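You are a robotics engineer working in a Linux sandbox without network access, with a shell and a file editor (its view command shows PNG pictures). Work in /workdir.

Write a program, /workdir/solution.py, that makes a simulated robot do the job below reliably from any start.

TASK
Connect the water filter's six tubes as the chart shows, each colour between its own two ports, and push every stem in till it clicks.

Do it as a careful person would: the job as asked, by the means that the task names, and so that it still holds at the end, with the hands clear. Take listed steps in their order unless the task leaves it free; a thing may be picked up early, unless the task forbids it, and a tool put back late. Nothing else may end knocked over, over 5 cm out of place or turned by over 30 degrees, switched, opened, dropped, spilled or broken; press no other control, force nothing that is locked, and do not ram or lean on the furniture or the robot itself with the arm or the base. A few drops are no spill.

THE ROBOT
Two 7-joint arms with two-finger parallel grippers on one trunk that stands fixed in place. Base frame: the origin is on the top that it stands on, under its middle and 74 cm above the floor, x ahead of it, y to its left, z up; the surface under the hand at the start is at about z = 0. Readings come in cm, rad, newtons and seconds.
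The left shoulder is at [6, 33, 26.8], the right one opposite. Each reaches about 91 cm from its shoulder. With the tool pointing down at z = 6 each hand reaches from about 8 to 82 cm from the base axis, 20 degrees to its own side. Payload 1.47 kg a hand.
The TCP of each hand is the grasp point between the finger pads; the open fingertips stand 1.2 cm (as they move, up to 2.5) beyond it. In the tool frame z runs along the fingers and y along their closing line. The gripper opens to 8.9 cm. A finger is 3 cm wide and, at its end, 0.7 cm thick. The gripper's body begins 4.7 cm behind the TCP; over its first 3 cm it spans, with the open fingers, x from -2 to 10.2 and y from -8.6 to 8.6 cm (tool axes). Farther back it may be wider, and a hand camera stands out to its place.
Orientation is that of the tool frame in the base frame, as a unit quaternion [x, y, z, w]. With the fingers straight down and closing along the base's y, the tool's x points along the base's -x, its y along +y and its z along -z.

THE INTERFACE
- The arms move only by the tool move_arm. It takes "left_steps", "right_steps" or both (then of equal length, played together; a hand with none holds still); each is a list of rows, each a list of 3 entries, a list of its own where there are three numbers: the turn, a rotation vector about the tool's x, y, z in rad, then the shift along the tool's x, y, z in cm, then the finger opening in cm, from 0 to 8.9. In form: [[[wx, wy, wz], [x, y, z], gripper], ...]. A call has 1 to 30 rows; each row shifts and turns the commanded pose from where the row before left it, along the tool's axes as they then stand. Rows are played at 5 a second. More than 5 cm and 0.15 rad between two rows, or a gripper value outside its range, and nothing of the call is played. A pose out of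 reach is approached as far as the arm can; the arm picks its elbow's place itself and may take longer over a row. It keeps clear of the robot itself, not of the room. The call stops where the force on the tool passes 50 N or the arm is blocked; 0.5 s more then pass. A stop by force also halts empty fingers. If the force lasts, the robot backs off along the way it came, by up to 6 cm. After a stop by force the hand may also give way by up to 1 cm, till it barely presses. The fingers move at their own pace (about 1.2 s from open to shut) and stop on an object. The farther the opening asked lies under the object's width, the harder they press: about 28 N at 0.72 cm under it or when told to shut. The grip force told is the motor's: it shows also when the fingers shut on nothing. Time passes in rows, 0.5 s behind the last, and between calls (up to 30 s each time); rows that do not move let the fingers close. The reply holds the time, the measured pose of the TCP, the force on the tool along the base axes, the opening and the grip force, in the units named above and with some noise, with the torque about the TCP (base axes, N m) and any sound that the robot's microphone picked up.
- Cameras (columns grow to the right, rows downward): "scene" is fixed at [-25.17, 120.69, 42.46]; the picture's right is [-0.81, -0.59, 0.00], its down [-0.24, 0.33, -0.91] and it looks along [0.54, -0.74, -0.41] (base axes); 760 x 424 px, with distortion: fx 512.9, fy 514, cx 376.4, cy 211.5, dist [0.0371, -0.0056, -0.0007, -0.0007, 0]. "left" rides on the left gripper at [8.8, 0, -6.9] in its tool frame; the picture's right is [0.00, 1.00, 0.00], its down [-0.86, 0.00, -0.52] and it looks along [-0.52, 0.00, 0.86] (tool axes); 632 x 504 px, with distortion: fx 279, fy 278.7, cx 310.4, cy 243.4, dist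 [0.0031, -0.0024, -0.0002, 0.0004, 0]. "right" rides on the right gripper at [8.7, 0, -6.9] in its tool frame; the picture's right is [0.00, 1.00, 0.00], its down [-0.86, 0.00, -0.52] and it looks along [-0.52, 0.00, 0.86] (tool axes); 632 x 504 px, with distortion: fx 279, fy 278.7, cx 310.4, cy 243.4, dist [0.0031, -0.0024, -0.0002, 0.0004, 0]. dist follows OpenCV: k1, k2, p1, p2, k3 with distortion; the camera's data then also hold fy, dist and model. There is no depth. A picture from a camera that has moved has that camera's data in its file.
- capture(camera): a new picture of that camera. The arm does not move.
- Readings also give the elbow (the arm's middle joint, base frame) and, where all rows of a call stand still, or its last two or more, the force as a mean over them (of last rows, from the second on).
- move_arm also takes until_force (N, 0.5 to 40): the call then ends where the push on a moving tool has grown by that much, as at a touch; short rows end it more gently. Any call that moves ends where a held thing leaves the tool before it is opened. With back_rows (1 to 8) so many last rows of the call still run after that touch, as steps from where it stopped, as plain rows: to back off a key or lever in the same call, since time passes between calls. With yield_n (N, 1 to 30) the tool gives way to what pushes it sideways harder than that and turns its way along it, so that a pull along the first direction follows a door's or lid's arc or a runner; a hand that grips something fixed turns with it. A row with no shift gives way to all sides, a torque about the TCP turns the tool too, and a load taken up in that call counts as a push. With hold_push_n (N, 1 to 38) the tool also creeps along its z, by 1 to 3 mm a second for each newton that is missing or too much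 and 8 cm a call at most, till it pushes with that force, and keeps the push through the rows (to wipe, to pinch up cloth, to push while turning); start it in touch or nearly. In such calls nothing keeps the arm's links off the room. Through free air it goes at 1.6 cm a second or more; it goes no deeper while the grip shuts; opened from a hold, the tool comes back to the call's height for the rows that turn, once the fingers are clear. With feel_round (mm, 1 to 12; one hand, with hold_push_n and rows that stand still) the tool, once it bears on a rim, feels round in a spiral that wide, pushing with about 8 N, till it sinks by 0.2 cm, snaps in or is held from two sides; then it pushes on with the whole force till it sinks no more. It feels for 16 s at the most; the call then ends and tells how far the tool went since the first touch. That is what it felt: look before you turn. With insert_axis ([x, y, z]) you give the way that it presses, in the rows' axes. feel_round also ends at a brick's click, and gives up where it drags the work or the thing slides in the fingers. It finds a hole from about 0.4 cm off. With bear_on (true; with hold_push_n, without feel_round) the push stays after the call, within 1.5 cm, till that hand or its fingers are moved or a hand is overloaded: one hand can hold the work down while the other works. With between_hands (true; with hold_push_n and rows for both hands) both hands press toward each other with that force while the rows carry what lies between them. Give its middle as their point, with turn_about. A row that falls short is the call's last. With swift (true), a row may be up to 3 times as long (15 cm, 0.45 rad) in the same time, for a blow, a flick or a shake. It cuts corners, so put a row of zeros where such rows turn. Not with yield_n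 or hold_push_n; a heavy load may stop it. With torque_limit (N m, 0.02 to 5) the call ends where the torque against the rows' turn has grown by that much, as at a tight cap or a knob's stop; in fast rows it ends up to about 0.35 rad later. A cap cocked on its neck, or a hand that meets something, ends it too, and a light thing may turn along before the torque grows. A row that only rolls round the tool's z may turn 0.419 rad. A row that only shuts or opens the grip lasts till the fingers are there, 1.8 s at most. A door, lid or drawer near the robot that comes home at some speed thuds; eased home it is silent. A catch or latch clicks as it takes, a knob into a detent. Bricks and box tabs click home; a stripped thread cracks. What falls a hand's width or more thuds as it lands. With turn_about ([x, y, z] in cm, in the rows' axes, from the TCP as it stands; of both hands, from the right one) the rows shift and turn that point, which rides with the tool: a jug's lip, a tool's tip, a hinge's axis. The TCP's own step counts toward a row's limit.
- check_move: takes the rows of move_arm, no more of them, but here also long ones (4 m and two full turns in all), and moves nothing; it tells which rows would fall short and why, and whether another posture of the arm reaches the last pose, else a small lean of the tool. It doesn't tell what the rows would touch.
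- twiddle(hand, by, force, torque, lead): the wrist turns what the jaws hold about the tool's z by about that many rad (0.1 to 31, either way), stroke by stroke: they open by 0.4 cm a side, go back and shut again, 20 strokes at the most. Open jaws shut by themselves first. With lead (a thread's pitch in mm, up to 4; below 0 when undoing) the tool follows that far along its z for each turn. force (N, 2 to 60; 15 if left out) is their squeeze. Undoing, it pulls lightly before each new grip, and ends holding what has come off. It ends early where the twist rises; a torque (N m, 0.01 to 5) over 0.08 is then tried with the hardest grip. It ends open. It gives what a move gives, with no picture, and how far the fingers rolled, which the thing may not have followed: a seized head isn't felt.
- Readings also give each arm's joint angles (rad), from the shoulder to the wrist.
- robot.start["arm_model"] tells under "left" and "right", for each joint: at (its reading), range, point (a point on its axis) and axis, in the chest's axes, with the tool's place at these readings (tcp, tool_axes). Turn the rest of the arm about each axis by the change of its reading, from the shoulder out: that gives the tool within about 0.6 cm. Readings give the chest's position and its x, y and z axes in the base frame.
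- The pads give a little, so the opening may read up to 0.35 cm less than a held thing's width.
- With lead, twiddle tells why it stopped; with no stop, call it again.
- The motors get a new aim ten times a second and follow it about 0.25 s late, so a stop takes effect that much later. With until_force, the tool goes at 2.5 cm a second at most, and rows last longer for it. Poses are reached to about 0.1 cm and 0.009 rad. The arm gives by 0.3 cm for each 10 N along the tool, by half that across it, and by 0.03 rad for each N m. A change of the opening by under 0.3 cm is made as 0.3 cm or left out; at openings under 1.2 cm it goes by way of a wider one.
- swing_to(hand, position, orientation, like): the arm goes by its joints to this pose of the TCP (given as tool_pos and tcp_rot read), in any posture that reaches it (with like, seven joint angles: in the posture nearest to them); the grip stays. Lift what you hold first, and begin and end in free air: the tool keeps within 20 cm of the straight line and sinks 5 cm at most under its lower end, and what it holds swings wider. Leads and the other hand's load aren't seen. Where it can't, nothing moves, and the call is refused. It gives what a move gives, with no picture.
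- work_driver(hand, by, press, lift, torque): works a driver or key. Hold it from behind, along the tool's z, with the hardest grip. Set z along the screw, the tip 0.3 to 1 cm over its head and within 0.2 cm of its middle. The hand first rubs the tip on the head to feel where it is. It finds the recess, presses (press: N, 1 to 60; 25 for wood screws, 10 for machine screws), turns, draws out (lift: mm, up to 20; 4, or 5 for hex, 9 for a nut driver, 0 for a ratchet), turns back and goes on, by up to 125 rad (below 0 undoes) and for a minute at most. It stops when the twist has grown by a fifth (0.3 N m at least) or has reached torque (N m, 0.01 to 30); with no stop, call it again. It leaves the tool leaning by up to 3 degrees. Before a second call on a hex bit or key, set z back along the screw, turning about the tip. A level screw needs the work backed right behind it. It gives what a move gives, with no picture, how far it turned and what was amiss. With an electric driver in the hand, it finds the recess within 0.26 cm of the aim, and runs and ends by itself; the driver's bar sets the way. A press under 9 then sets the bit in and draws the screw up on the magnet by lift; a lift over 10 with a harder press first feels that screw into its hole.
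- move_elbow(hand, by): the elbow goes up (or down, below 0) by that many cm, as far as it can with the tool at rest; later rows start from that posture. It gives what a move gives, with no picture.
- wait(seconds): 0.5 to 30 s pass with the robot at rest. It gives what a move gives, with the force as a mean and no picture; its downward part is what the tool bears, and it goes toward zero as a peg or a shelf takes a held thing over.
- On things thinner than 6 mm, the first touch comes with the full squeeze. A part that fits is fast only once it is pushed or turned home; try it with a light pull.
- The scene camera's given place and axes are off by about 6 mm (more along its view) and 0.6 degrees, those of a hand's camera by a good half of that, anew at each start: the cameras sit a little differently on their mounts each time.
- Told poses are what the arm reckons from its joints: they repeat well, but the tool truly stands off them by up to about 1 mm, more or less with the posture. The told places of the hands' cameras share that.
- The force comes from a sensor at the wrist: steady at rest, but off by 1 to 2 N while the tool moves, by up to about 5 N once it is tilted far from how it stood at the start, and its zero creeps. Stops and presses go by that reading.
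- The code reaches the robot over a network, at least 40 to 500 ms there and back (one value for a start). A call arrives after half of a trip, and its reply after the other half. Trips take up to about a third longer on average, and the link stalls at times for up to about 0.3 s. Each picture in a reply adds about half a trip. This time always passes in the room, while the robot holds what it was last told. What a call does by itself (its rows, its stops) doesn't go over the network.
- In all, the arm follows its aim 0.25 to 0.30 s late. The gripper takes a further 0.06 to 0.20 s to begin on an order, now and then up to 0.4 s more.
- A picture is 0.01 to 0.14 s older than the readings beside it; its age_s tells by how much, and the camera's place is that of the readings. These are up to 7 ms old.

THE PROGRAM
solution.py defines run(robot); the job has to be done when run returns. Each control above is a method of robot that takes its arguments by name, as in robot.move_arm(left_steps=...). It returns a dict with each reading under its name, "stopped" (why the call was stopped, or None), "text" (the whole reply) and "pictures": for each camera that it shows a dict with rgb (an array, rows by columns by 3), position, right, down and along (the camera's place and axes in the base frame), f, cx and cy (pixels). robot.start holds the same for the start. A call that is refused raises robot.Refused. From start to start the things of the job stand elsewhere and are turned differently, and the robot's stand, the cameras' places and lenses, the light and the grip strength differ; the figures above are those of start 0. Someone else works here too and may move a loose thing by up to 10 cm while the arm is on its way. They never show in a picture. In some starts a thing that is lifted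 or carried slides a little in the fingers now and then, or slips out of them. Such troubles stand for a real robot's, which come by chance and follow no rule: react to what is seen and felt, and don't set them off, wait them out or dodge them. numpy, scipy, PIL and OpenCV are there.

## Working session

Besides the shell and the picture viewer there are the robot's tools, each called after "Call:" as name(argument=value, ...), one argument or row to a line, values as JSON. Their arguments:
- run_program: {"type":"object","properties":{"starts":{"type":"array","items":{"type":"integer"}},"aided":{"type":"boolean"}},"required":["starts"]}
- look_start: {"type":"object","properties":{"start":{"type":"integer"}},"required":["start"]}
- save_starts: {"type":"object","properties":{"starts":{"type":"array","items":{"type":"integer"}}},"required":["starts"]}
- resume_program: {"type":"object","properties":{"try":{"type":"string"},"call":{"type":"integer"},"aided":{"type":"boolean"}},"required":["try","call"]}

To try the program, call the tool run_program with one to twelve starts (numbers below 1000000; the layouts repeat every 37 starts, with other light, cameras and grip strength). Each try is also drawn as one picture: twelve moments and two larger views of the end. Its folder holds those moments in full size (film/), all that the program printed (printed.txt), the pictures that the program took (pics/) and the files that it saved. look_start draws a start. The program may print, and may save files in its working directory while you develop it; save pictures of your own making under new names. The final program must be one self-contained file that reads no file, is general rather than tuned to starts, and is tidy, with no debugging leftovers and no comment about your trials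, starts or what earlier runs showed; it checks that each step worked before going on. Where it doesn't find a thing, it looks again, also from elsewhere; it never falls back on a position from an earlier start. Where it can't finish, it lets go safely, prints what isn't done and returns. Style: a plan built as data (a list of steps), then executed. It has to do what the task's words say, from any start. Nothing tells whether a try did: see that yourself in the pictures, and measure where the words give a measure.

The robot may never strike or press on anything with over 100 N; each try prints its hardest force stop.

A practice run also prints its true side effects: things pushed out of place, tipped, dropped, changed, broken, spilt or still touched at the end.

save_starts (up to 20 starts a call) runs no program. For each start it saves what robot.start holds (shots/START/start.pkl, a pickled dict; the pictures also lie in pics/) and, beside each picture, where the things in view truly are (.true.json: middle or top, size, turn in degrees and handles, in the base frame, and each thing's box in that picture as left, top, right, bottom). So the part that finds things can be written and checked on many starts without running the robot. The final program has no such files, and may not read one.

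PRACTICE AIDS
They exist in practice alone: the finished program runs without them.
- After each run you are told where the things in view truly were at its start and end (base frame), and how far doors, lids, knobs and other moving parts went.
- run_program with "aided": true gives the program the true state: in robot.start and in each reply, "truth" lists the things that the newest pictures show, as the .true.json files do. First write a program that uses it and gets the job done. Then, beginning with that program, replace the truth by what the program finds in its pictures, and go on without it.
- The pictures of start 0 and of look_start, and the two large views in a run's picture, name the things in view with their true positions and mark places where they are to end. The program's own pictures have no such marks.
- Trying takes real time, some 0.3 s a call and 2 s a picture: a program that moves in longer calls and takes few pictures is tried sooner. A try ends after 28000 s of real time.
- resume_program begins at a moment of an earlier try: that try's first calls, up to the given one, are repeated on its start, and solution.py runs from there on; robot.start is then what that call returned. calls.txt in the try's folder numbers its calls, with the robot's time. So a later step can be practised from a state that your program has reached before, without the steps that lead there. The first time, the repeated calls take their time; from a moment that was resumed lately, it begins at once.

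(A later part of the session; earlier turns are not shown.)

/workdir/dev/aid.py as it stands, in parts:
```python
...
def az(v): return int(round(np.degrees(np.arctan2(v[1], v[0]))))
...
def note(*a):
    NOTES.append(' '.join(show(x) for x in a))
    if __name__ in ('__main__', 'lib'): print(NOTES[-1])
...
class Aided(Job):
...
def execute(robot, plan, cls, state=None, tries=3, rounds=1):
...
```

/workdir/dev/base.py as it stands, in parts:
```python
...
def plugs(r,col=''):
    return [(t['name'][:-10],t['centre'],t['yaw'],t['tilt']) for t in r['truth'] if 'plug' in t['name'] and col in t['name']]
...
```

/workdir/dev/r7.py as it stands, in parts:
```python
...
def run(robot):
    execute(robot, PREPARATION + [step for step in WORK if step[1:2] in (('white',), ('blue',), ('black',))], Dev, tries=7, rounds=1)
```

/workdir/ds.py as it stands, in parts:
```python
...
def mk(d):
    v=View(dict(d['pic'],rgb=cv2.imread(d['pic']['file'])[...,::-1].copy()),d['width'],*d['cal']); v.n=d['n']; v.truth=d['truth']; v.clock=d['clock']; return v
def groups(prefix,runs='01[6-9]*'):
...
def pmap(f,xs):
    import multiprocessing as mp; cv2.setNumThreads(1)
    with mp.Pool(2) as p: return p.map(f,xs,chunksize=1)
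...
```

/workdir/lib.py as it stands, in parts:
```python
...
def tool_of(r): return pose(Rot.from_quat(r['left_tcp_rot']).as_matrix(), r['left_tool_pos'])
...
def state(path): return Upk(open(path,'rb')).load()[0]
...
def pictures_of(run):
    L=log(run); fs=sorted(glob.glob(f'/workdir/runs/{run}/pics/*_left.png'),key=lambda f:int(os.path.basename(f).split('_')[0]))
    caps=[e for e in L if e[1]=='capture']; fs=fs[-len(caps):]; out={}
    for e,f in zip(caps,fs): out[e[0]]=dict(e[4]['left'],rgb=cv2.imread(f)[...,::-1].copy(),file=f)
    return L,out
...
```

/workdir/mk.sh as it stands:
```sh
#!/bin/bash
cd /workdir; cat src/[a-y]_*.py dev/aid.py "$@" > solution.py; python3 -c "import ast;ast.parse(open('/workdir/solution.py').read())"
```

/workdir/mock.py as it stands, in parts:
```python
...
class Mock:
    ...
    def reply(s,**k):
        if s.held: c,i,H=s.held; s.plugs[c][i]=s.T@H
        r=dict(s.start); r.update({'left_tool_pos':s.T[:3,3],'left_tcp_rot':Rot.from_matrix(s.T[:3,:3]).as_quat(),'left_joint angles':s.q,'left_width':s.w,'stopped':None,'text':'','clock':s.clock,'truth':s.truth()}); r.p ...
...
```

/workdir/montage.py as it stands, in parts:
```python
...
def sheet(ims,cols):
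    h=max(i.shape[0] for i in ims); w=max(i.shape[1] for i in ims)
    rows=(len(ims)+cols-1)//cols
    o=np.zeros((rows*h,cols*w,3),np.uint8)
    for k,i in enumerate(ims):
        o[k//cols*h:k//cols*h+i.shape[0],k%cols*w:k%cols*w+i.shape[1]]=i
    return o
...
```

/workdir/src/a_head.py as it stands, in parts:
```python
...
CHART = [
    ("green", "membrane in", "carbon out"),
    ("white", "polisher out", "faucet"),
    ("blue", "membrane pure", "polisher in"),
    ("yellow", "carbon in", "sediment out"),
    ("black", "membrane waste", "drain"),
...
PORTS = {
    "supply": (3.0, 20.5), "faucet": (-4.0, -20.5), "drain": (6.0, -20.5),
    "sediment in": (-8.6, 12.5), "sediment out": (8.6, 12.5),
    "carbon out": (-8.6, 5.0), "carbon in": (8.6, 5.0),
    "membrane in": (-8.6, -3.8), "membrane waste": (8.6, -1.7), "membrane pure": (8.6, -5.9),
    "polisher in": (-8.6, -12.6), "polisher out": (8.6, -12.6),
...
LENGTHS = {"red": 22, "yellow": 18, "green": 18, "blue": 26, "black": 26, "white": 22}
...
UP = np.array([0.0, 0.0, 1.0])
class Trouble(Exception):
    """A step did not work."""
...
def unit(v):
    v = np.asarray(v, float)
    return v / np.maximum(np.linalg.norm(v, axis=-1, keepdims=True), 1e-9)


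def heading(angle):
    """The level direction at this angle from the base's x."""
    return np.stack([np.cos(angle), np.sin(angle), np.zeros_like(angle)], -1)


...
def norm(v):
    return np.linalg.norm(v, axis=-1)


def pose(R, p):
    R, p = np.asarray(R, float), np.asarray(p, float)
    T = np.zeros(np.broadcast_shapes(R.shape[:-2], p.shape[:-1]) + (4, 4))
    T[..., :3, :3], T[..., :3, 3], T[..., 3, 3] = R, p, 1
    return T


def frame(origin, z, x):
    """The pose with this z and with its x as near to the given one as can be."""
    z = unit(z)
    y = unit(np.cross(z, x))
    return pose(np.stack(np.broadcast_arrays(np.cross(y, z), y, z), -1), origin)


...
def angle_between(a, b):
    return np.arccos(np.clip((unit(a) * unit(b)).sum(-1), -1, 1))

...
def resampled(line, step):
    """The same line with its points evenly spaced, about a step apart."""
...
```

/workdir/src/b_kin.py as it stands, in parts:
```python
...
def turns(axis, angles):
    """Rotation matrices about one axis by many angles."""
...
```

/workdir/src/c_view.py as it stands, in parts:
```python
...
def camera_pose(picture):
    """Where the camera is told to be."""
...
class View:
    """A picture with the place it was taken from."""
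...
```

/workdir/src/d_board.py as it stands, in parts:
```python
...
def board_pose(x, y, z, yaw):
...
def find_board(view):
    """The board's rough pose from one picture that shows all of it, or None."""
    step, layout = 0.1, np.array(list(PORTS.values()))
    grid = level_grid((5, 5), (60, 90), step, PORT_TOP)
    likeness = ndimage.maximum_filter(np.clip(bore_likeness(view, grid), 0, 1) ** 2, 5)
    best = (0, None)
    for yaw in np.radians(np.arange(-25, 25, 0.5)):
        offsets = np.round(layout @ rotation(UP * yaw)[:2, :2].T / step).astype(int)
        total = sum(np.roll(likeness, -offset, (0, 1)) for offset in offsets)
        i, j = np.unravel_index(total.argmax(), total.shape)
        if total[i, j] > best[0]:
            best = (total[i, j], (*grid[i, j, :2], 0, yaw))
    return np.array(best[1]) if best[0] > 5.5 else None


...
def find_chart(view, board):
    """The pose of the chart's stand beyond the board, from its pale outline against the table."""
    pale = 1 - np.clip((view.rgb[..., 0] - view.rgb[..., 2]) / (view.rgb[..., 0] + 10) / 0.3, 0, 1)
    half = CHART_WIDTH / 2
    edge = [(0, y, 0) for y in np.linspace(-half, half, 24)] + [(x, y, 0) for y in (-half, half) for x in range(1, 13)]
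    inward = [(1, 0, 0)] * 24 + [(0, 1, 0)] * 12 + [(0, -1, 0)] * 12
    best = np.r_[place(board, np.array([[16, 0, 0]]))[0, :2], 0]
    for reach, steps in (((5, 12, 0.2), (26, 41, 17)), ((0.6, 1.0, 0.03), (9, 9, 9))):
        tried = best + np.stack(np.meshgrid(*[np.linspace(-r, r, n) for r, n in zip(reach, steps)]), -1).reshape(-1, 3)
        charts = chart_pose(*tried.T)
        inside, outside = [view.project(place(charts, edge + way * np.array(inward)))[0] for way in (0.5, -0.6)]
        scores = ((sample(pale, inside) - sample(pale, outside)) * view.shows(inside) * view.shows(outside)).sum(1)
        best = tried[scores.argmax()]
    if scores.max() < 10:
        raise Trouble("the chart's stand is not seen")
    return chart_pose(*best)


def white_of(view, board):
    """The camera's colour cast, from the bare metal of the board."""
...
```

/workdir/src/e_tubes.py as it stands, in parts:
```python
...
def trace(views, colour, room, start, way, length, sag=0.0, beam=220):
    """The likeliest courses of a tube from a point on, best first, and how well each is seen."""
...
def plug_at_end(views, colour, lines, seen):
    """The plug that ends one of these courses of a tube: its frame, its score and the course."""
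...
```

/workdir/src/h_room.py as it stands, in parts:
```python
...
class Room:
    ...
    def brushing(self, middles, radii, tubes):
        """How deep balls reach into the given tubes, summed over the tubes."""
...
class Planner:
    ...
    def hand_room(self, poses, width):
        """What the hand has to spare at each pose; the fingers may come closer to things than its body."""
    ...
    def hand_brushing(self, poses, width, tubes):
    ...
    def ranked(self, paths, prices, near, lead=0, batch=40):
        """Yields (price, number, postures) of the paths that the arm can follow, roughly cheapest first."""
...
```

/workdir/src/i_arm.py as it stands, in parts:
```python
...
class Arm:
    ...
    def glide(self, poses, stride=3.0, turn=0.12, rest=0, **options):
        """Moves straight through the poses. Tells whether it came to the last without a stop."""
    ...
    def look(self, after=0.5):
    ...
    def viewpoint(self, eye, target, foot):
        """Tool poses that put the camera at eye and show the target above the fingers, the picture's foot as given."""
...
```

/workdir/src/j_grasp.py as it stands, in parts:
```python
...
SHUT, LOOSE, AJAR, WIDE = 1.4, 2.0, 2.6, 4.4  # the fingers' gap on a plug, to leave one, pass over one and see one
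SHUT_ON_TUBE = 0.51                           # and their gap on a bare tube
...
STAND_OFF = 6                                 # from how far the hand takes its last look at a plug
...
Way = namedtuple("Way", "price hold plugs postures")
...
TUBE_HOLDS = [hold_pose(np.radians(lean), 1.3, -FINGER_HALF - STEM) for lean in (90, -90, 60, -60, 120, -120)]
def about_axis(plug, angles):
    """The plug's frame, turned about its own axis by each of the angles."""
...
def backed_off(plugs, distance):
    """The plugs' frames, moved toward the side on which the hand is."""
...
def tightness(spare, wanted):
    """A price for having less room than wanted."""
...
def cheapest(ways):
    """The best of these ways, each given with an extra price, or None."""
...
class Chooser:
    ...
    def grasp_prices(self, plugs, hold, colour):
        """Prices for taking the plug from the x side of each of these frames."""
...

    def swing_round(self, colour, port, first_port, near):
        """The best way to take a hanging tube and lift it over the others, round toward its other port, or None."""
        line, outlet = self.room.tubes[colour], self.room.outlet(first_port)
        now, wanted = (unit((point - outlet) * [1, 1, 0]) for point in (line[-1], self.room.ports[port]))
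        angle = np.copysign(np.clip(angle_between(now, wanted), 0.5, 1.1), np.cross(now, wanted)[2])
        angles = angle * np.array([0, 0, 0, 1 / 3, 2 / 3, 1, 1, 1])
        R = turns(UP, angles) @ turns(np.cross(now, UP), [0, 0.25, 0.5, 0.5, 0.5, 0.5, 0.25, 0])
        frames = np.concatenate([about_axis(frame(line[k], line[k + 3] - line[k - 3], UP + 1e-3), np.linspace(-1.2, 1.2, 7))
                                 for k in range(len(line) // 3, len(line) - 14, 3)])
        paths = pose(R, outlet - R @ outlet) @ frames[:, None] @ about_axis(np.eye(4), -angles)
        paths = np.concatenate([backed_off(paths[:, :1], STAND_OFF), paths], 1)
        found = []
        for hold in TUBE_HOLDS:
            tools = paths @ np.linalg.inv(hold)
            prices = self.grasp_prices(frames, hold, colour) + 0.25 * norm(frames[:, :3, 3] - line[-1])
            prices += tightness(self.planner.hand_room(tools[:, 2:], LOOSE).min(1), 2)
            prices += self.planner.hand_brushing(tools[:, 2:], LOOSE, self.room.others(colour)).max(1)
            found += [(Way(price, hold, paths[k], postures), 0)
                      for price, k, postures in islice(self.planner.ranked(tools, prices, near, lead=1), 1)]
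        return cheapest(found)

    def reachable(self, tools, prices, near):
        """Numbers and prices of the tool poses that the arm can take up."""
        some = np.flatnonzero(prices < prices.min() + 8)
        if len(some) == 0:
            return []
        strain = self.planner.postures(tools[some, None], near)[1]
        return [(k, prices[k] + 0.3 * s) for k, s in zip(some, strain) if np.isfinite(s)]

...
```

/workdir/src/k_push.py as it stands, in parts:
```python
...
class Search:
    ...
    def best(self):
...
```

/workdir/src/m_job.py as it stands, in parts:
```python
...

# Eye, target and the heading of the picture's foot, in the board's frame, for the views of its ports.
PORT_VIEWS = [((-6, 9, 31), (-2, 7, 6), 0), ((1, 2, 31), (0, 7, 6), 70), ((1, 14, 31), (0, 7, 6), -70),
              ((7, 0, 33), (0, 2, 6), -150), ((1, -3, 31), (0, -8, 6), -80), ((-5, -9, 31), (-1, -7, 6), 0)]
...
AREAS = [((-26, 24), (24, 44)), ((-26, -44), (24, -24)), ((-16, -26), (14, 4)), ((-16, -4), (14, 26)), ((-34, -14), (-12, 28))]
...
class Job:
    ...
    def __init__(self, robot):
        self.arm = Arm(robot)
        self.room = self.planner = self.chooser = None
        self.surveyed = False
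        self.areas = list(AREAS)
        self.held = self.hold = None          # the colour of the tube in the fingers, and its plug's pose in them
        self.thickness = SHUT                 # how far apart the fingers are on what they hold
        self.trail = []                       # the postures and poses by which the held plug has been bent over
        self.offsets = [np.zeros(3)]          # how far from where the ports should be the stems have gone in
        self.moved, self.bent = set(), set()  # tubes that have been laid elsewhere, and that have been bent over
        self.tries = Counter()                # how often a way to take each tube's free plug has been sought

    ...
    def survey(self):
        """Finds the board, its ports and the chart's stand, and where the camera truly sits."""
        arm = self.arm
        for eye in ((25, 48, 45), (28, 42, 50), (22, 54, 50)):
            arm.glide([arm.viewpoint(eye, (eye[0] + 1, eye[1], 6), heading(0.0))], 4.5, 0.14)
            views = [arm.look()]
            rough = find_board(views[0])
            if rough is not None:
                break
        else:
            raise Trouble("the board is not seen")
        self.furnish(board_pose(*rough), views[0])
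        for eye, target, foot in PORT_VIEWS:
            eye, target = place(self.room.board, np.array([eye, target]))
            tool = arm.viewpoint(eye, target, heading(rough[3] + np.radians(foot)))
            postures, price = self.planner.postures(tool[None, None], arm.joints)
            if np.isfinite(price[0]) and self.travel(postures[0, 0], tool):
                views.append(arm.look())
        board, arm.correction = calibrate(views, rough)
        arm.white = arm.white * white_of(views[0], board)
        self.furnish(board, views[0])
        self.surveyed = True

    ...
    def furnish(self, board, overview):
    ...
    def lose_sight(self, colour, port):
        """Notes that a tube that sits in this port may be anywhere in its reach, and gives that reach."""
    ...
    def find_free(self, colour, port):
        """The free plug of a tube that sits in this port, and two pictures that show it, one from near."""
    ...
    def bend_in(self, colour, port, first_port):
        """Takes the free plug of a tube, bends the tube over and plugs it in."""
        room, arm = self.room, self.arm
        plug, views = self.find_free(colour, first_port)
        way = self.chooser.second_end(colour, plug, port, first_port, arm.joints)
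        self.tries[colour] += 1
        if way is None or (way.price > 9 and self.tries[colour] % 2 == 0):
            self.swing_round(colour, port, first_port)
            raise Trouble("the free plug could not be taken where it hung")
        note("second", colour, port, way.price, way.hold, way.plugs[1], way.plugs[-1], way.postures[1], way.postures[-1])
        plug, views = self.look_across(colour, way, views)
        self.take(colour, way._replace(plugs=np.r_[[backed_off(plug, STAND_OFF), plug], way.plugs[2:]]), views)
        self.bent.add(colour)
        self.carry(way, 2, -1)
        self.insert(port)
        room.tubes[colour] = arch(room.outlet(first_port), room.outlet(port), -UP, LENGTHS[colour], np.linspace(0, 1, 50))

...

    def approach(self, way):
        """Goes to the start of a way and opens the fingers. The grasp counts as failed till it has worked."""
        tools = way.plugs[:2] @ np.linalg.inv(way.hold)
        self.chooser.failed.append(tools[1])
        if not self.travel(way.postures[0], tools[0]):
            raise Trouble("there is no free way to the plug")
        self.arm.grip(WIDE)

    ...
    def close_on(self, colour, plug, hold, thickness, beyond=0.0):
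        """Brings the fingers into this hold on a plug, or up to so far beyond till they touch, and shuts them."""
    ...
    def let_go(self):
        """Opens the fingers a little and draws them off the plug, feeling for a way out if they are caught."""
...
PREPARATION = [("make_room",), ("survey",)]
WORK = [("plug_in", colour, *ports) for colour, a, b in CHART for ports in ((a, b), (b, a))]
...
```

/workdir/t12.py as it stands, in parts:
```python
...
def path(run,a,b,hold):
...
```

```bash
cd /workdir && export OMP_NUM_THREADS=1 OPENBLAS_NUM_THREADS=1 && python3 - <<'EOF'
p='src/m_job.py'; s=open(p).read()
old=s[s.index("        for eye in ((25, 48, 45)"):s.index("        for eye, target, foot in PORT_VIEWS")]
new='''        eye = self.overviews.pop(0)
        self.overviews.append(eye)
        arm.glide([arm.viewpoint(eye, (eye[0] + 1, eye[1], 6), heading(0.0))], 4.5, 0.14)
        rough = find_board(arm.look())
        arm.white = arm.white * white_of(arm.view, board_pose(*rough))
        views = [arm.look()]
        self.furnish(board_pose(*rough), views[0])
'''
s=s.replace(old,new).replace("        arm.white = arm.white * white_of(views[0], board)\n","")
s=s.replace("        self.areas = list(AREAS)\n","        self.overviews, self.areas = list(OVERVIEWS), list(AREAS)\n")
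s=s.replace("# Eye, target and the heading","# Places from which to look down for the board.\nOVERVIEWS = [(25, 48, 45), (28, 42, 50), (22, 54, 50), (32, 48, 44)]\n# Eye, target and the heading")
open(p,'w').write(s)
p='src/d_board.py'; s=open(p).read()
s=s.replace('''    return np.array(best[1]) if best[0] > 5.5 else None
''','''    if best[0] < 5.5:
        raise Trouble("the board is not seen")
    note("board", best[0])
    return np.array(best[1])
''').replace("shows all of it, or None.","shows all of it.").replace('''    if scores.max() < 10:''','''    note("chart", scores.max(), best)
    if scores.max() < 10:''')
open(p,'w').write(s)
EOF
cat > t50.py <<'EOF'
from ds import *
import lib
def one(run):
    L,P=pictures_of(run); s=int(run.split('start')[1]); st=pickle.load(open(f'/workdir/shots/{s}/start.pkl','rb'))
    mount=np.linalg.inv(tool_of(st))@camera_pose(st['pictures']['left']); N=[]; lib.note=lambda *a:N.append(a)
    pic=P[min(P)]; v=View(pic,0,mount,np.eye(4),1); rough=find_board(v); b=board_pose(*rough); w=white_of(v,b); v2=View(pic,0,mount,np.eye(4),w)
    for u in (v,v2):
        try: find_chart(u,b)
        except Trouble: pass
    return '%2d b%.1f w%.2f/%.2f ch %2.0f %2.0f %s'%(s,N[0][1],w[0],w[2],N[1][1],N[2][1],np.round(N[2][2]-np.r_[rough[:2],0],1)+0)
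seen={}
for r in sorted(glob.glob('runs/01[678]_*')+glob.glob('runs/02[02]_*')): seen[int(r.split('start')[1])]=os.path.basename(r)
R=pmap(one,[seen[k] for k in sorted(seen)])
for i in range(0,len(R),3): print(' | '.join(R[i:i+3]))
EOF
python3 t50.py
```

```text
 0 b9.4 w1.01/0.99 ch 26 29 [14.8 -3.   0. ] |  1 b9.2 w1.02/1.02 ch 27 28 [15.5  0.   0. ] |  2 b9.0 w0.98/1.00 ch 33 31 [14.6  1.1  0. ]
 3 b9.1 w1.00/0.99 ch 25 26 [14.8 -1.2  0. ] |  4 b9.2 w1.01/0.99 ch 26 28 [16.1  0.2  0. ] |  5 b8.7 w1.09/0.92 ch 10 29 [14.8 -2.1  0. ]
 6 b9.7 w1.00/1.01 ch 29 28 [14.8  1.   0. ] |  7 b9.6 w0.97/1.02 ch 31 25 [15.4  1.5  0. ] |  8 b9.4 w1.01/0.93 ch 18 27 [14.6 -3.   0. ]
 9 b9.0 w0.99/1.02 ch 34 29 [15.  -0.1  0. ] | 10 b9.6 w0.99/1.01 ch 29 27 [15.5  2.8  0. ] | 11 b8.8 w0.90/1.05 ch 35 30 [15.2 -1.2  0. ]
12 b9.0 w1.04/0.97 ch 22 29 [15.8  1.4  0. ] | 13 b8.1 w0.99/1.00 ch 27 26 [15.4  2.1  0. ] | 14 b9.1 w0.98/1.05 ch 35 29 [15.3  2.4  0. ]
15 b9.5 w1.02/1.00 ch 25 27 [15.9  1.7  0. ] | 16 b9.7 w1.01/0.99 ch 26 29 [14.8  2.5  0. ] | 17 b9.5 w0.96/1.00 ch 33 28 [15.   0.1  0. ]
18 b9.2 w0.97/0.96 ch 28 30 [14.6  4.6  0. ] | 19 b8.5 w0.94/1.04 ch 39 29 [15.3 -2.8  0. ] | 20 b9.6 w0.99/1.01 ch 30 28 [15.   1.4  0. ]
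21 b9.4 w1.05/0.98 ch 18 26 [15.2 -0.9  0. ] | 22 b8.6 w1.00/0.96 ch 24 28 [16.  -1.5  0. ] | 23 b9.5 w1.03/0.94 ch 19 29 [14.9  3.6  0. ]
24 b9.4 w0.99/0.98 ch 26 28 [15.2  0.9  0. ] | 25 b9.6 w1.01/1.01 ch 27 27 [15.8 -0.2  0. ] | 26 b9.3 w0.98/1.01 ch 32 28 [15.2 -4.   0. ]
27 b9.4 w1.00/0.99 ch 27 27 [15.8  0.2  0. ] | 28 b9.1 w1.01/1.01 ch 24 24 [15.3 -5.1  0. ] | 29 b6.6 w1.03/0.96 ch 18 26 [14.8  3.2  0. ]
30 b9.4 w1.04/0.98 ch 22 29 [14.8  3.7  0. ] | 31 b9.6 w0.99/1.01 ch 29 27 [15.5 -0.1  0. ] | 32 b8.6 w1.01/1.03 ch 29 26 [15.4 -2.1  0. ]
33 b9.3 w0.96/1.03 ch 36 28 [15.4 -1.7  0. ] | 34 b9.5 w0.97/1.00 ch 31 27 [16.   0.4  0. ] | 35 b8.9 w1.03/0.99 ch 26 31 [14.6 -3.   0. ]
36 b9.3 w1.18/0.91 ch  4 29 [15.6 -2.3  0. ] | 41 b9.2 w0.95/1.06 ch 36 27 [15.7  0.2  0. ] | 85 b7.2 w0.99/1.01 ch 29 27 [15.  -1.2  0. ]
```

Call:
save_starts(
  starts=[200,201,202,203,204,205,206,207,208,209,210,211,212,213,214,215,216,217,218,219],
)

```text
shots/200: start.pkl, pics/000_scene.true.json, pics/000_right.true.json, pics/000_left.true.json
shots/201: start.pkl, pics/000_scene.true.json, pics/000_right.true.json, pics/000_left.true.json
shots/202: start.pkl, pics/000_scene.true.json, pics/000_right.true.json, pics/000_left.true.json
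shots/203: start.pkl, pics/000_scene.true.json, pics/000_right.true.json, pics/000_left.true.json
shots/204: start.pkl, pics/000_scene.true.json, pics/000_right.true.json, pics/000_left.true.json
shots/205: start.pkl, pics/000_scene.true.json, pics/000_right.true.json, pics/000_left.true.json
shots/206: start.pkl, pics/000_scene.true.json, pics/000_right.true.json, pics/000_left.true.json
shots/207: start.pkl, pics/000_scene.true.json, pics/000_right.true.json, pics/000_left.true.json
shots/208: start.pkl, pics/000_scene.true.json, pics/000_right.true.json, pics/000_left.true.json
shots/209: start.pkl, pics/000_scene.true.json, pics/000_right.true.json, pics/000_left.true.json
shots/210: start.pkl, pics/000_scene.true.json, pics/000_right.true.json, pics/000_left.true.json
shots/211: start.pkl, pics/000_scene.true.json, pics/000_right.true.json, pics/000_left.true.json
shots/212: start.pkl, pics/000_scene.true.json, pics/000_right.true.json, pics/000_left.true.json
shots/213: start.pkl, pics/000_scene.true.json, pics/000_right.true.json, pics/000_left.true.json
shots/214: start.pkl, pics/000_scene.true.json, pics/000_right.true.json, pics/000_left.true.json
shots/215: start.pkl, pics/000_scene.true.json, pics/000_right.true.json, pics/000_left.true.json
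shots/216: start.pkl, pics/000_scene.true.json, pics/000_right.true.json, pics/000_left.true.json
shots/217: start.pkl, pics/000_scene.true.json, pics/000_right.true.json, pics/000_left.true.json
shots/218: start.pkl, pics/000_scene.true.json, pics/000_right.true.json, pics/000_left.true.json
shots/219: start.pkl, pics/000_scene.true.json, pics/000_right.true.json, pics/000_left.true.json
```

Call:
save_starts(
  starts=[220,221,222,223,224,225,226,227,228,229,230,231,232,233,234,235,236,237,238,239],
)

```text
shots/220: start.pkl, pics/000_scene.true.json, pics/000_right.true.json, pics/000_left.true.json
shots/221: start.pkl, pics/000_scene.true.json, pics/000_right.true.json, pics/000_left.true.json
shots/222: start.pkl, pics/000_scene.true.json, pics/000_right.true.json, pics/000_left.true.json
shots/223: start.pkl, pics/000_scene.true.json, pics/000_right.true.json, pics/000_left.true.json
shots/224: start.pkl, pics/000_scene.true.json, pics/000_right.true.json, pics/000_left.true.json
shots/225: start.pkl, pics/000_scene.true.json, pics/000_right.true.json, pics/000_left.true.json
shots/226: start.pkl, pics/000_scene.true.json, pics/000_right.true.json, pics/000_left.true.json
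shots/227: start.pkl, pics/000_scene.true.json, pics/000_right.true.json, pics/000_left.true.json
shots/228: start.pkl, pics/000_scene.true.json, pics/000_right.true.json, pics/000_left.true.json
shots/229: start.pkl, pics/000_scene.true.json, pics/000_right.true.json, pics/000_left.true.json
shots/230: start.pkl, pics/000_scene.true.json, pics/000_right.true.json, pics/000_left.true.json
shots/231: start.pkl, pics/000_scene.true.json, pics/000_right.true.json, pics/000_left.true.json
shots/232: start.pkl, pics/000_scene.true.json, pics/000_right.true.json, pics/000_left.true.json
shots/233: start.pkl, pics/000_scene.true.json, pics/000_right.true.json, pics/000_left.true.json
shots/234: start.pkl, pics/000_scene.true.json, pics/000_right.true.json, pics/000_left.true.json
shots/235: start.pkl, pics/000_scene.true.json, pics/000_right.true.json, pics/000_left.true.json
shots/236: start.pkl, pics/000_scene.true.json, pics/000_right.true.json, pics/000_left.true.json
shots/237: start.pkl, pics/000_scene.true.json, pics/000_right.true.json, pics/000_left.true.json
shots/238: start.pkl, pics/000_scene.true.json, pics/000_right.true.json, pics/000_left.true.json
shots/239: start.pkl, pics/000_scene.true.json, pics/000_right.true.json, pics/000_left.true.json
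```

```bash
cd /workdir && export OMP_NUM_THREADS=1; cat > t51.py <<'EOF'
from ds import *
R=[]
for d in glob.glob('shots/*'):
    s=int(d.split('/')[1]); st=pickle.load(open(d+'/start.pkl','rb')); im=st['pictures']['left']['rgb'].astype(np.float32)
    if abs(st['left_tool_pos'][1]-73)>1: continue
    p=im[300:330,280:340].reshape(-1,3); m=np.median(p,0)
    g=im.mean(2); noise=np.median(np.abs(g-cv2.GaussianBlur(g,(0,0),1.2))[20:120])
    gr=np.hypot(cv2.Sobel(g,cv2.CV_32F,1,0),cv2.Sobel(g,cv2.CV_32F,0,1)); gs=cv2.GaussianBlur(g,(0,0),2); gb=np.hypot(cv2.Sobel(gs,cv2.CV_32F,1,0),cv2.Sobel(gs,cv2.CV_32F,0,1))
    R.append((s,m[1],m[0]/m[1],m[2]/m[1],noise,np.percentile(gr,99.7)/np.percentile(gb,99.7),(im.min(2)>250).mean()*100))
R=np.array(R); print(len(R))
for k,n in enumerate(['level','r/g','b/g','noise','sharp','sat'],1):
    o=R[np.argsort(R[:,k])]; print(n,'med %.2f'%np.median(R[:,k]),' '.join('%d:%.2f'%(r[0],r[k]) for r in o[:6]),'...',' '.join('%d:%.2f'%(r[0],r[k]) for r in o[-6:]))
fs=[sorted(glob.glob(f'runs/022_start{s}/pics/*_left.png'))[1] for s in (29,85)]
cv2.imwrite('v/a.png',sheet([cv2.imread(f) for f in fs],2))
EOF
python3 t51.py
```

```text
88
level med 121.50 35:85.00 20:94.00 45:97.00 212:100.00 34:100.00 47:102.00 ... 42:144.00 53:146.00 49:146.00 28:149.00 51:151.00 103:193.50
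r/g med 1.17 33:1.10 42:1.10 227:1.11 19:1.11 225:1.12 215:1.12 ... 236:1.25 21:1.25 35:1.26 214:1.26 5:1.27 36:1.43
b/g med 0.75 36:0.67 236:0.68 40:0.68 216:0.69 5:0.69 8:0.70 ... 18:0.84 52:0.86 48:0.87 19:0.87 225:0.88 24:0.94
noise med 0.72 8:0.36 206:0.39 47:0.40 40:0.40 210:0.41 208:0.41 ... 34:1.25 12:1.33 221:1.34 16:1.35 15:1.36 209:1.40
sharp med 2.33 32:1.83 47:1.84 43:1.84 14:1.86 51:1.86 18:1.86 ... 221:2.85 209:2.85 53:2.88 228:2.90 204:2.92 35:3.08
sat med 0.00 212:0.00 227:0.00 239:0.00 54:0.00 23:0.00 8:0.00 ... 53:0.22 42:0.28 226:0.64 51:0.66 49:1.88 103:12.69
```

View /workdir/v/a.png

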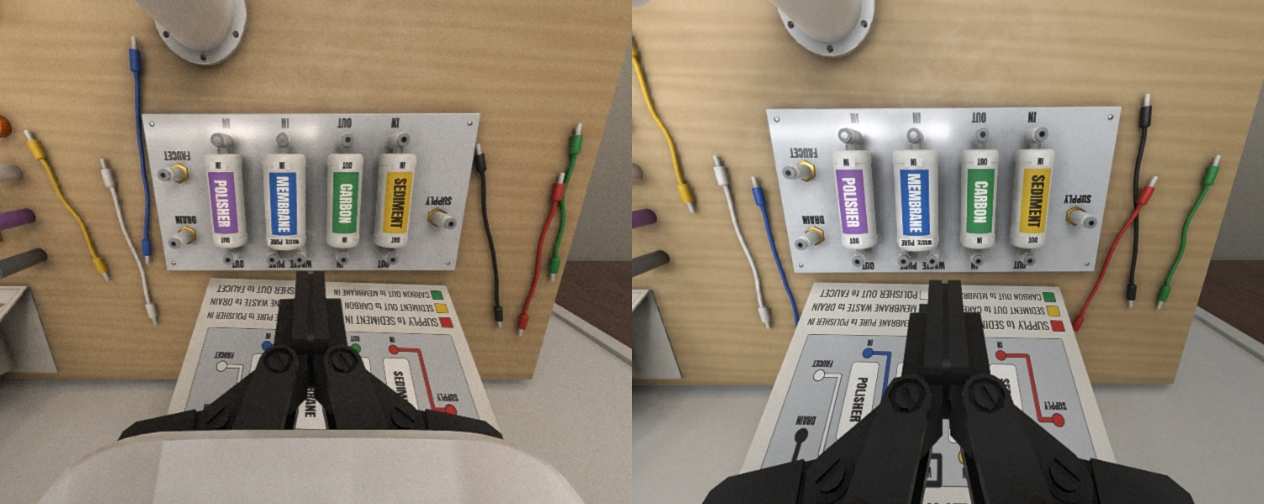

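```bash
cd /workdir && export OMP_NUM_THREADS=1 OPENBLAS_NUM_THREADS=1 && python3 - <<'EOF'
p='src/j_grasp.py'; s=open(p).read()
a=s.index('    def swing_round(self'); b=s.index('    def reachable(self')
s=s[:a]+'''    def swing_round(self, colour, port, toward, near):
        """The best way to take a tube that hangs from a port and lift it over the others toward a direction, or None."""
        line, outlet, others = self.room.tubes[colour], self.room.outlet(port), self.room.others(colour)
        now = unit((line[-1] - outlet) * [1, 1, 0])
        angle = np.copysign(np.clip(angle_between(now, toward), 0.4, 1.2), np.cross(now, toward)[2])
        angles = angle * np.array([0, 0, 0, 0, 1 / 3, 2 / 3, 1, 1, 1, 1])
        tilts = 0.9 * np.array([0, 1 / 3, 2 / 3, 1, 1, 1, 1, 2 / 3, 1 / 3, 0])
        R, half = (turns(UP, angles) @ turns(np.cross(now, UP), share * tilts) for share in (1, 0.5))
        frames = np.concatenate([about_axis(frame(line[k], line[k + 3] - line[k - 3], UP + 1e-3), np.linspace(-1.2, 1.2, 7))
                                 for k in range(12, len(line) - 14, 3)])
        points = frames[:, :3, 3]
        paths = pose(R @ frames[:, None, :3, :3] @ turns(UP, -angles), outlet + np.einsum("kij,nj->nki", half, points - outlet))
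        paths = np.concatenate([backed_off(paths[:, :1], STAND_OFF), paths], 1)
        alone = np.where(self.room.brushing(points[:, None], 1.5, others) > 0, np.inf, 0.2 * norm(points - line[-1]))
        found = []
        for hold in TUBE_HOLDS:
            tools = paths @ np.linalg.inv(hold)
            prices = alone + self.grasp_prices(frames, hold, colour)
            prices += tightness(self.planner.hand_room(tools[:, 2:], LOOSE).min(1), 2)
            prices += self.planner.hand_brushing(tools[:, 2:], LOOSE, others).max(1)
            found += [(Way(price, hold, paths[k], postures), 0)
                      for price, k, postures in islice(self.planner.ranked(tools, prices, near, lead=1), 1)]
        return cheapest(found)

'''+s[b:]
open(p,'w').write(s)
p='src/m_job.py'; s=open(p).read()
s=s.replace('''            self.swing_round(colour, port, first_port)
''','''            to_end, to_port = room.board[:3, 1] * PORTS[first_port][1], room.ports[port] - room.ports[first_port]
            self.swing_round(colour, first_port, to_end if self.tries[colour] % 3 else to_port)
''')
a=s.index('    def swing_round(self'); b=s.index('    def approach(self')
s=s[:a]+'''    def swing_round(self, colour, port, toward):
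        """Lifts a tube that hangs from a port round toward a direction, and lets it hang there."""
        way = self.chooser.swing_round(colour, port, toward, self.arm.joints)
        if way is not None:
            note("swing", way.price, way.hold, way.plugs[1], way.plugs[-1], way.postures[1], way.postures[-1])
            self.approach(way)
            self.close_on(colour, way.plugs[1], way.hold, SHUT_ON_TUBE)
            self.arm.glide(way.plugs[2:] @ np.linalg.inv(way.hold), 0.5, 0.06, until_force=5)
            note("swung", self.arm.reply["stopped"], self.arm.pose @ way.hold, self.arm.width)
            self.let_go()
            self.lose_sight(colour, port)

'''+s[b:]
open(p,'w').write(s)
EOF
cat > t47.py <<'EOF'
from ds import *
R=[r for r in pickle.load(open('hang.pkl','rb')) if r[2] in ('blue','black') and r[3]!='drain'][::3]
for run,pre in (('020_start30','black'),('022_start85','blue'),('018_start14','blue'),('022_start14','blue')):
    for g in groups('find_free '+pre,run)[:4]:
        _,c,*port=g['tag'].split(); port=' '.join(port); job=state(g['state'][0]); room=job.room; V=[mk(d) for d in g['views'][-2:]]
        lines,seen=trace(V,c,room,room.outlet(port),UP,LENGTHS[c]+1.6); p,s,l,sn=plug_at_end(V,c,lines,seen); R.append((run,g['state'][0],c,port,p,resampled(l,.5)))
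def one(k):
    run,sf,c,port,p,l=R[k]; job=state(sf); room=job.room; room.tubes[c]=l; other=[q for cc,*P in CHART if cc==c for q in P if q!=port][0]; out=[]
    for t in (room.board[:3,1]*PORTS[port][1],room.ports[other]-room.ports[port]):
        w=job.chooser.swing_round(c,port,t,job.arm.joints); out.append('None' if w is None else '%.0f/%d'%(w.price,norm(w.plugs[1][:3,3]-l[-1])))
    return '%s%d:%s'%(c[:3],az(l[-1]-l[0]),','.join(out))
print(' '.join(pmap(one,range(len(R)))))
EOF
time python3 t47.py
```

```text
blu-97:3/6,5/15 blu-121:4/18,4/19 blu-123:4/17,4/17 blu-124:5/21,5/21 blu-128:4/19,4/19 blu-113:2/6,4/9 blu-128:4/17,4/18 blu-114:2/5,4/20 blu-130:4/17,4/18 blu-152:3/14,3/11 bla-110:20/7,20/7 bla-96:4/18,4/7 bla-89:4/8,4/8 bla-101:3/6,3/6 bla-101:3/5,3/5 bla-151:5/21,6/22 bla-168:2/7,2/7 bla-153:5/12,5/12 bla-152:5/11,5/13 blu123:2/7,2/7 blu-137:4/15,4/17 blu-128:2/7,2/7 blu-136:4/14,4/16 blu-136:4/15,4/15 blu-137:4/15,4/15 blu-137:4/16,4/16 blu-137:4/15,4/15 blu-133:4/15,4/17 blu-125:2/7,2/7 blu-128:2/7,2/7 blu-157:3/14,3/11
real	1m34.505s
user	2m45.166s
sys	0m0.511s
```

```bash
cd /workdir && cat > dev/r7.py <<'EOF'
class Dev(Aided):
    forced = ('blue', 'black')
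    def bend_in(s, colour, port, first_port):
        if colour in s.forced:
            s.forced = tuple(c for c in s.forced if c != colour); s.find_free(colour, first_port)
            s.swing_round(colour, first_port, heading(np.radians(-162.)))
            raise Trouble('forced')
        Aided.bend_in(s, colour, port, first_port)
def run(robot):
    execute(robot, PREPARATION + [step for step in WORK if step[1:2] in (('white',), ('blue',), ('black',))], Dev, tries=7, rounds=1)
EOF
./mk.sh dev/r7.py
```

```text
(no output)
```

Call:
run_program(
  starts=[85,30,14,36,103,49],
  aided=true,
)

```text
start 85: the program ran to its end; ended at 851 s after 458 calls; force stops 0; side effects: none; picture: runs/025_start85/film.png
truly, at the start (base frame, cm): red tube middle [42.5, 75.2, 0.7]; red stem plug middle [30.4, 78.9, 1.4], turned 74.0 degrees; red stem plug middle [54.7, 71.6, 0.7], turned 73.0 degrees; yellow tube middle [20.6, 6.9, 0.5]; yellow stem plug middle [10.0, 5.6, 0.7], turned 97.0 degrees; yellow stem plug middle [31.3, 8.2, 0.7], turned 97.0 degrees; green tube middle [38.1, 87.1, 0.5]; green stem plug middle [27.5, 88.5, 0.7], turned 83.0 degrees; green stem plug middle [48.7, 85.8, 0.7], turned 83.0 degrees; blue tube middle [44.9, 20.6, 0.4]; blue stem plug middle [30.2, 19.3, 0.7], turned 95.0 degrees; blue stem plug middle [59.5, 21.9, 0.7], turned 95.0 degrees; black tube middle [33.9, 78.5, 0.4]; black stem plug middle [19.3, 76.7, 0.7], turned 97.0 degrees; black stem plug middle [48.4, 80.3, 0.7], turned 97.0 degrees; white tube middle [39.8, 15.3, 0.4]
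truly, at the end (base frame, cm): red tube middle [42.0, 73.5, 0.7]; red stem plug middle [29.4, 75.4, 0.7], turned 81.0 degrees; red stem plug middle [54.4, 70.8, 0.7], turned 78.0 degrees; yellow tube middle [20.6, 6.9, 0.5]; yellow stem plug middle [10.0, 5.6, 0.7], turned 97.0 degrees; yellow stem plug middle [31.3, 8.2, 0.7], turned 97.0 degrees; green tube middle [38.1, 87.1, 0.5]; green stem plug middle [27.5, 88.5, 0.7], turned 83.0 degrees; green stem plug middle [48.7, 85.8, 0.7], turned 83.0 degrees; blue tube middle [31.6, 38.8, 13.0]; blue stem plug middle [39.8, 42.1, 6.8], turned -35.0 degrees; blue stem plug middle [22.6, 35.4, 6.8], turned 3.0 degrees; black tube middle [38.4, 36.9, 13.1]; black stem plug middle [37.2, 27.5, 6.8], turned -177.0 degrees; black stem plug middle [39.8, 46.3, 6.8], turned 166.0 degrees; white tube middle [33.5, 31.4, 12.8]
filled 6 clock 850.5 ['white/polisher out: there is no free way to the plug', 'blue/polisher in: forced', 'blue/polisher in: the free plug could not be taken where it hung', 'blue/polisher in: the free plug could not be taken where it hung', 'black/drain: forced']

start 30: the program ran to its end; ended at 944 s after 484 calls; force stops 0; side effects: none; picture: runs/025_start30/film.png
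truly, at the start (base frame, cm): red tube middle [35.2, 79.3, 0.7]; red stem plug middle [22.6, 78.0, 0.7], turned 92.0 degrees; red stem plug middle [47.8, 81.2, 0.7], turned 98.0 degrees; yellow tube middle [25.9, 6.7, 0.5]; yellow stem plug middle [36.6, 5.6, 0.7], turned 83.0 degrees; green tube middle [32.7, 88.9, 0.5]; green stem plug middle [22.0, 89.7, 0.7], turned 86.0 degrees; green stem plug middle [43.4, 88.1, 0.7], turned 86.0 degrees; blue tube middle [36.3, 17.2, 0.4]; blue stem plug middle [21.7, 19.1, 0.7], turned 83.0 degrees; blue stem plug middle [50.9, 15.4, 0.7], turned 83.0 degrees; black tube middle [21.6, 80.0, 0.4]; black stem plug middle [7.1, 82.5, 0.7], turned 82.0 degrees; black stem plug middle [36.0, 76.9, 0.7], turned 76.0 degrees; white tube middle [32.7, 13.3, 0.6]; white stem plug middle [20.1, 12.9, 0.7], turned 91.0 degrees
truly, at the end (base frame, cm): red tube middle [31.4, 77.0, 0.7]; red stem plug middle [18.8, 75.4, 0.7], turned -85.0 degrees; red stem plug middle [44.0, 78.4, 0.7], turned -83.0 degrees; yellow tube middle [25.9, 6.7, 0.5]; yellow stem plug middle [15.2, 7.5, 0.7], turned 87.0 degrees; yellow stem plug middle [36.5, 5.5, 0.7], turned 83.0 degrees; green tube middle [32.7, 88.8, 0.5]; green stem plug middle [22.0, 89.6, 0.7], turned 86.0 degrees; green stem plug middle [43.4, 88.1, 0.7], turned 86.0 degrees; blue tube middle [31.4, 38.9, 13.1]; blue stem plug middle [39.8, 42.1, 6.8], turned -37.0 degrees; blue stem plug middle [22.6, 35.4, 6.8], turned -6.0 degrees; black tube middle [38.5, 36.9, 13.1]; black stem plug middle [39.8, 46.3, 6.8], turned -22.0 degrees; black stem plug middle [37.2, 27.5, 6.8], turned -41.0 degrees; white tube middle [30.9, 21.0, 0.7]
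filled 6 clock 944.1 ['blue/polisher in: forced', 'blue/polisher in: the free plug could not be taken where it hung', 'blue/polisher in: the free plug could not be taken where it hung', 'black/drain: forced', 'black/drain: something holds the plug back', 'black/drain: something holds the plug back']

start 14: the program ran to its end; ended at 749 s after 415 calls; force stops 1, the hardest at 50 N; side effects: none; picture: runs/025_start14/film.png
truly, at the start (base frame, cm): red tube middle [22.7, 77.7, 0.4]; red stem plug middle [10.8, 73.1, 0.7], turned 111.0 degrees; red stem plug middle [34.5, 82.3, 0.7], turned 111.0 degrees; yellow tube middle [37.1, 9.2, 0.5]; yellow stem plug middle [26.6, 11.0, 0.7], turned 80.0 degrees; yellow stem plug middle [47.7, 7.3, 0.7], turned 80.0 degrees; green tube middle [38.7, 88.8, 0.5]; green stem plug middle [28.1, 90.0, 0.7], turned 84.0 degrees; green stem plug middle [49.4, 87.7, 0.7], turned 84.0 degrees; blue tube middle [38.1, 17.5, 0.4]; blue stem plug middle [23.4, 19.0, 0.7], turned 85.0 degrees; blue stem plug middle [52.6, 15.4, 0.7], turned 81.0 degrees; black tube middle [36.5, 80.9, 0.8]; black stem plug middle [22.0, 83.1, 0.7], turned 73.0 degrees; black stem plug middle [51.2, 80.5, 0.7], turned 91.0 degrees; white tube middle [27.5, 12.7, 0.4]
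truly, at the end (base frame, cm): red tube middle [22.9, 77.2, 0.5]; red stem plug middle [10.9, 73.1, 0.7], turned 107.0 degrees; red stem plug middle [34.7, 81.9, 0.7], turned 114.0 degrees; yellow tube middle [37.1, 9.2, 0.5]; yellow stem plug middle [26.6, 11.0, 0.7], turned 81.0 degrees; yellow stem plug middle [47.7, 7.3, 0.7], turned 80.0 degrees; green tube middle [38.7, 88.8, 0.5]; green stem plug middle [28.1, 90.0, 0.7], turned 84.0 degrees; green stem plug middle [49.4, 87.7, 0.7], turned 84.0 degrees; blue tube middle [31.1, 38.8, 13.3]; blue stem plug middle [39.8, 42.1, 6.8], turned -35.0 degrees; blue stem plug middle [22.6, 35.4, 6.8], turned -18.0 degrees; black tube middle [38.7, 36.7, 13.0]; black stem plug middle [37.2, 27.5, 6.8], turned 92.0 degrees; black stem plug middle [39.8, 46.3, 6.8], turned -120.0 degrees; white tube middle [33.4, 31.5, 12.8]
filled 6 clock 748.7 ['white/polisher out: the tube is not in the fingers as it should be', 'blue/polisher in: forced', 'black/drain: the tube is not in the fingers as it should be']

start 36: the program ran to its end; ended at 1150 s after 647 calls; force stops 3, the hardest at 58 N; side effects: none; picture: runs/025_start36/film.png
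truly, at the start (base frame, cm): red tube middle [42.3, 81.6, 0.8]; red stem plug middle [31.3, 75.2, 0.7], turned 118.0 degrees; red stem plug middle [53.0, 88.4, 0.7], turned 124.0 degrees; yellow tube middle [18.4, 12.6, 0.5]; yellow stem plug middle [28.6, 9.4, 0.7], turned 72.0 degrees; green tube middle [23.1, 85.6, 0.5]; green stem plug middle [12.4, 85.7, 0.7], turned 89.0 degrees; green stem plug middle [33.8, 85.4, 0.7], turned 89.0 degrees; blue tube middle [30.9, 18.8, 0.4]; blue stem plug middle [16.2, 19.1, 0.7], turned 89.0 degrees; blue stem plug middle [45.5, 18.6, 0.7], turned 89.0 degrees; black tube middle [37.3, 80.6, 0.4]; black stem plug middle [22.6, 80.1, 0.7], turned 90.0 degrees; black stem plug middle [51.9, 82.0, 0.7], turned 98.0 degrees; white tube middle [32.3, 13.9, 0.4]; white stem plug middle [19.7, 15.1, 0.7], turned 85.0 degrees
truly, at the end (base frame, cm): red tube middle [42.2, 78.9, 0.7]; red stem plug middle [29.9, 75.4, 0.7], turned -76.0 degrees; red stem plug middle [54.5, 82.1, 0.7], turned -74.0 degrees; yellow tube middle [18.4, 12.6, 0.5]; yellow stem plug middle [28.6, 9.4, 0.7], turned 72.0 degrees; green tube middle [23.1, 85.6, 0.5]; green stem plug middle [12.4, 85.7, 0.7], turned 89.0 degrees; green stem plug middle [33.8, 85.4, 0.7], turned 89.0 degrees; blue tube middle [31.2, 38.9, 13.3]; blue stem plug middle [39.7, 42.1, 6.9], turned -18.0 degrees; blue stem plug middle [22.6, 35.4, 6.9], turned 151.0 degrees; black tube middle [39.8, 38.8, 11.7]; black stem plug middle [39.8, 46.3, 6.9], turned -2.0 degrees; black stem plug middle [38.1, 30.0, 3.3], turned -11.0 degrees; white tube middle [33.2, 31.2, 13.3]; white stem plug middle [27.2, 27.5, 6.8], turned 76.0 degrees
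filled 5 clock 1149.9 ['white/faucet: something holds the plug back', 'white/faucet: the plug is not where it was', 'blue/polisher in: forced', 'black/drain: forced', 'black/drain: the free plug is not seen', 'black/drain: the free plug could not be taken where it hung', 'black/drain: the free plug could not be taken where it hung', 'black/drain: the free plug could not be taken where it hung', 'black/drain: the plug is not where it was', 'black/drain: the free plug could not be taken where it hung']

start 103: the program ran to its end; ended at 799 s after 427 calls; force stops 0; side effects: none; picture: runs/025_start103/film.png
truly, at the start (base frame, cm): red tube middle [42.2, 87.6, 0.5]; red stem plug middle [29.5, 87.6, 0.7], turned 90.0 degrees; red stem plug middle [54.9, 87.5, 0.7], turned 90.0 degrees; yellow tube middle [33.3, 8.5, 0.5]; yellow stem plug middle [23.0, 5.5, 0.7], turned 106.0 degrees; yellow stem plug middle [43.6, 11.5, 0.7], turned 106.0 degrees; green tube middle [32.9, 89.5, 0.5]; green stem plug middle [22.3, 88.4, 0.7], turned 96.0 degrees; green stem plug middle [43.6, 90.4, 0.7], turned 95.0 degrees; blue tube middle [25.7, 21.6, 0.4]; blue stem plug middle [40.3, 19.9, 0.7], turned 83.0 degrees; black tube middle [39.0, 78.7, 0.4]; black stem plug middle [25.0, 74.2, 0.7], turned 110.0 degrees; black stem plug middle [53.1, 82.8, 0.7], turned 105.0 degrees; white tube middle [39.8, 17.3, 0.4]; white stem plug middle [27.2, 15.8, 0.7], turned 97.0 degrees
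truly, at the end (base frame, cm): red tube middle [42.2, 87.6, 0.5]; red stem plug middle [29.5, 87.6, 0.7], turned 90.0 degrees; red stem plug middle [54.9, 87.5, 0.7], turned 90.0 degrees; yellow tube middle [33.3, 8.5, 0.5]; yellow stem plug middle [23.0, 5.5, 0.7], turned 106.0 degrees; yellow stem plug middle [43.6, 11.5, 0.7], turned 106.0 degrees; green tube middle [32.9, 89.5, 0.5]; green stem plug middle [22.3, 88.4, 0.7], turned 96.0 degrees; green stem plug middle [43.6, 90.4, 0.7], turned 95.0 degrees; blue tube middle [31.3, 38.8, 13.3]; blue stem plug middle [39.7, 42.1, 6.8], turned -31.0 degrees; blue stem plug middle [22.6, 35.4, 6.8], turned -14.0 degrees; black tube middle [38.4, 37.0, 13.1]; black stem plug middle [37.2, 27.6, 6.8], turned -174.0 degrees; black stem plug middle [39.8, 46.3, 6.8], turned 163.0 degrees; white tube middle [33.5, 31.5, 12.7]
filled 6 clock 798.5 ['white/faucet: the free plug is not seen', 'blue/polisher in: forced', 'black/drain: forced']

start 49: the program ran to its end; ended at 683 s after 408 calls; force stops 0; side effects: none; picture: runs/025_start49/film.png
truly, at the start (base frame, cm): red tube middle [25.5, 81.3, 0.4]; red stem plug middle [12.8, 81.6, 0.7], turned 89.0 degrees; red stem plug middle [38.2, 81.0, 0.7], turned 89.0 degrees; yellow tube middle [36.1, 13.5, 0.8]; yellow stem plug middle [25.9, 16.9, 0.7], turned -109.0 degrees; yellow stem plug middle [46.1, 9.8, 0.7], turned -110.0 degrees; green tube middle [23.4, 86.4, 0.5]; green stem plug middle [12.7, 87.0, 0.7], turned 87.0 degrees; green stem plug middle [34.1, 85.8, 0.7], turned 87.0 degrees; blue tube middle [37.2, 20.1, 0.4]; blue stem plug middle [22.6, 18.7, 0.7], turned 95.0 degrees; blue stem plug middle [51.9, 21.5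, 0.7], turned 96.0 degrees; black tube middle [38.4, 77.1, 0.4]; black stem plug middle [23.8, 78.5, 0.7], turned 85.0 degrees; black stem plug middle [53.0, 75.8, 0.7], turned 85.0 degrees; white tube middle [33.9, 11.3, 0.4]
truly, at the end (base frame, cm): red tube middle [25.5, 81.3, 0.4]; red stem plug middle [12.8, 81.6, 0.7], turned 89.0 degrees; red stem plug middle [38.2, 81.0, 0.7], turned 89.0 degrees; yellow tube middle [31.5, 12.1, 0.7]; yellow stem plug middle [21.8, 16.5, 0.7], turned -115.0 degrees; yellow stem plug middle [41.1, 7.3, 0.7], turned -115.0 degrees; green tube middle [23.4, 86.4, 0.5]; green stem plug middle [12.7, 87.0, 0.7], turned 87.0 degrees; green stem plug middle [34.1, 85.8, 0.7], turned 87.0 degrees; blue tube middle [31.3, 38.8, 13.2]; blue stem plug middle [39.8, 42.1, 6.8], turned -34.0 degrees; blue stem plug middle [22.6, 35.4, 6.8], turned -12.0 degrees; black tube middle [38.4, 36.9, 13.1]; black stem plug middle [37.2, 27.5, 6.8], turned 177.0 degrees; black stem plug middle [39.8, 46.3, 6.8], turned 166.0 degrees; white tube middle [33.5, 31.5, 12.7]
filled 6 clock 682.8 ['blue/polisher in: forced', 'black/drain: forced', 'black/drain: something holds the plug back']
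```

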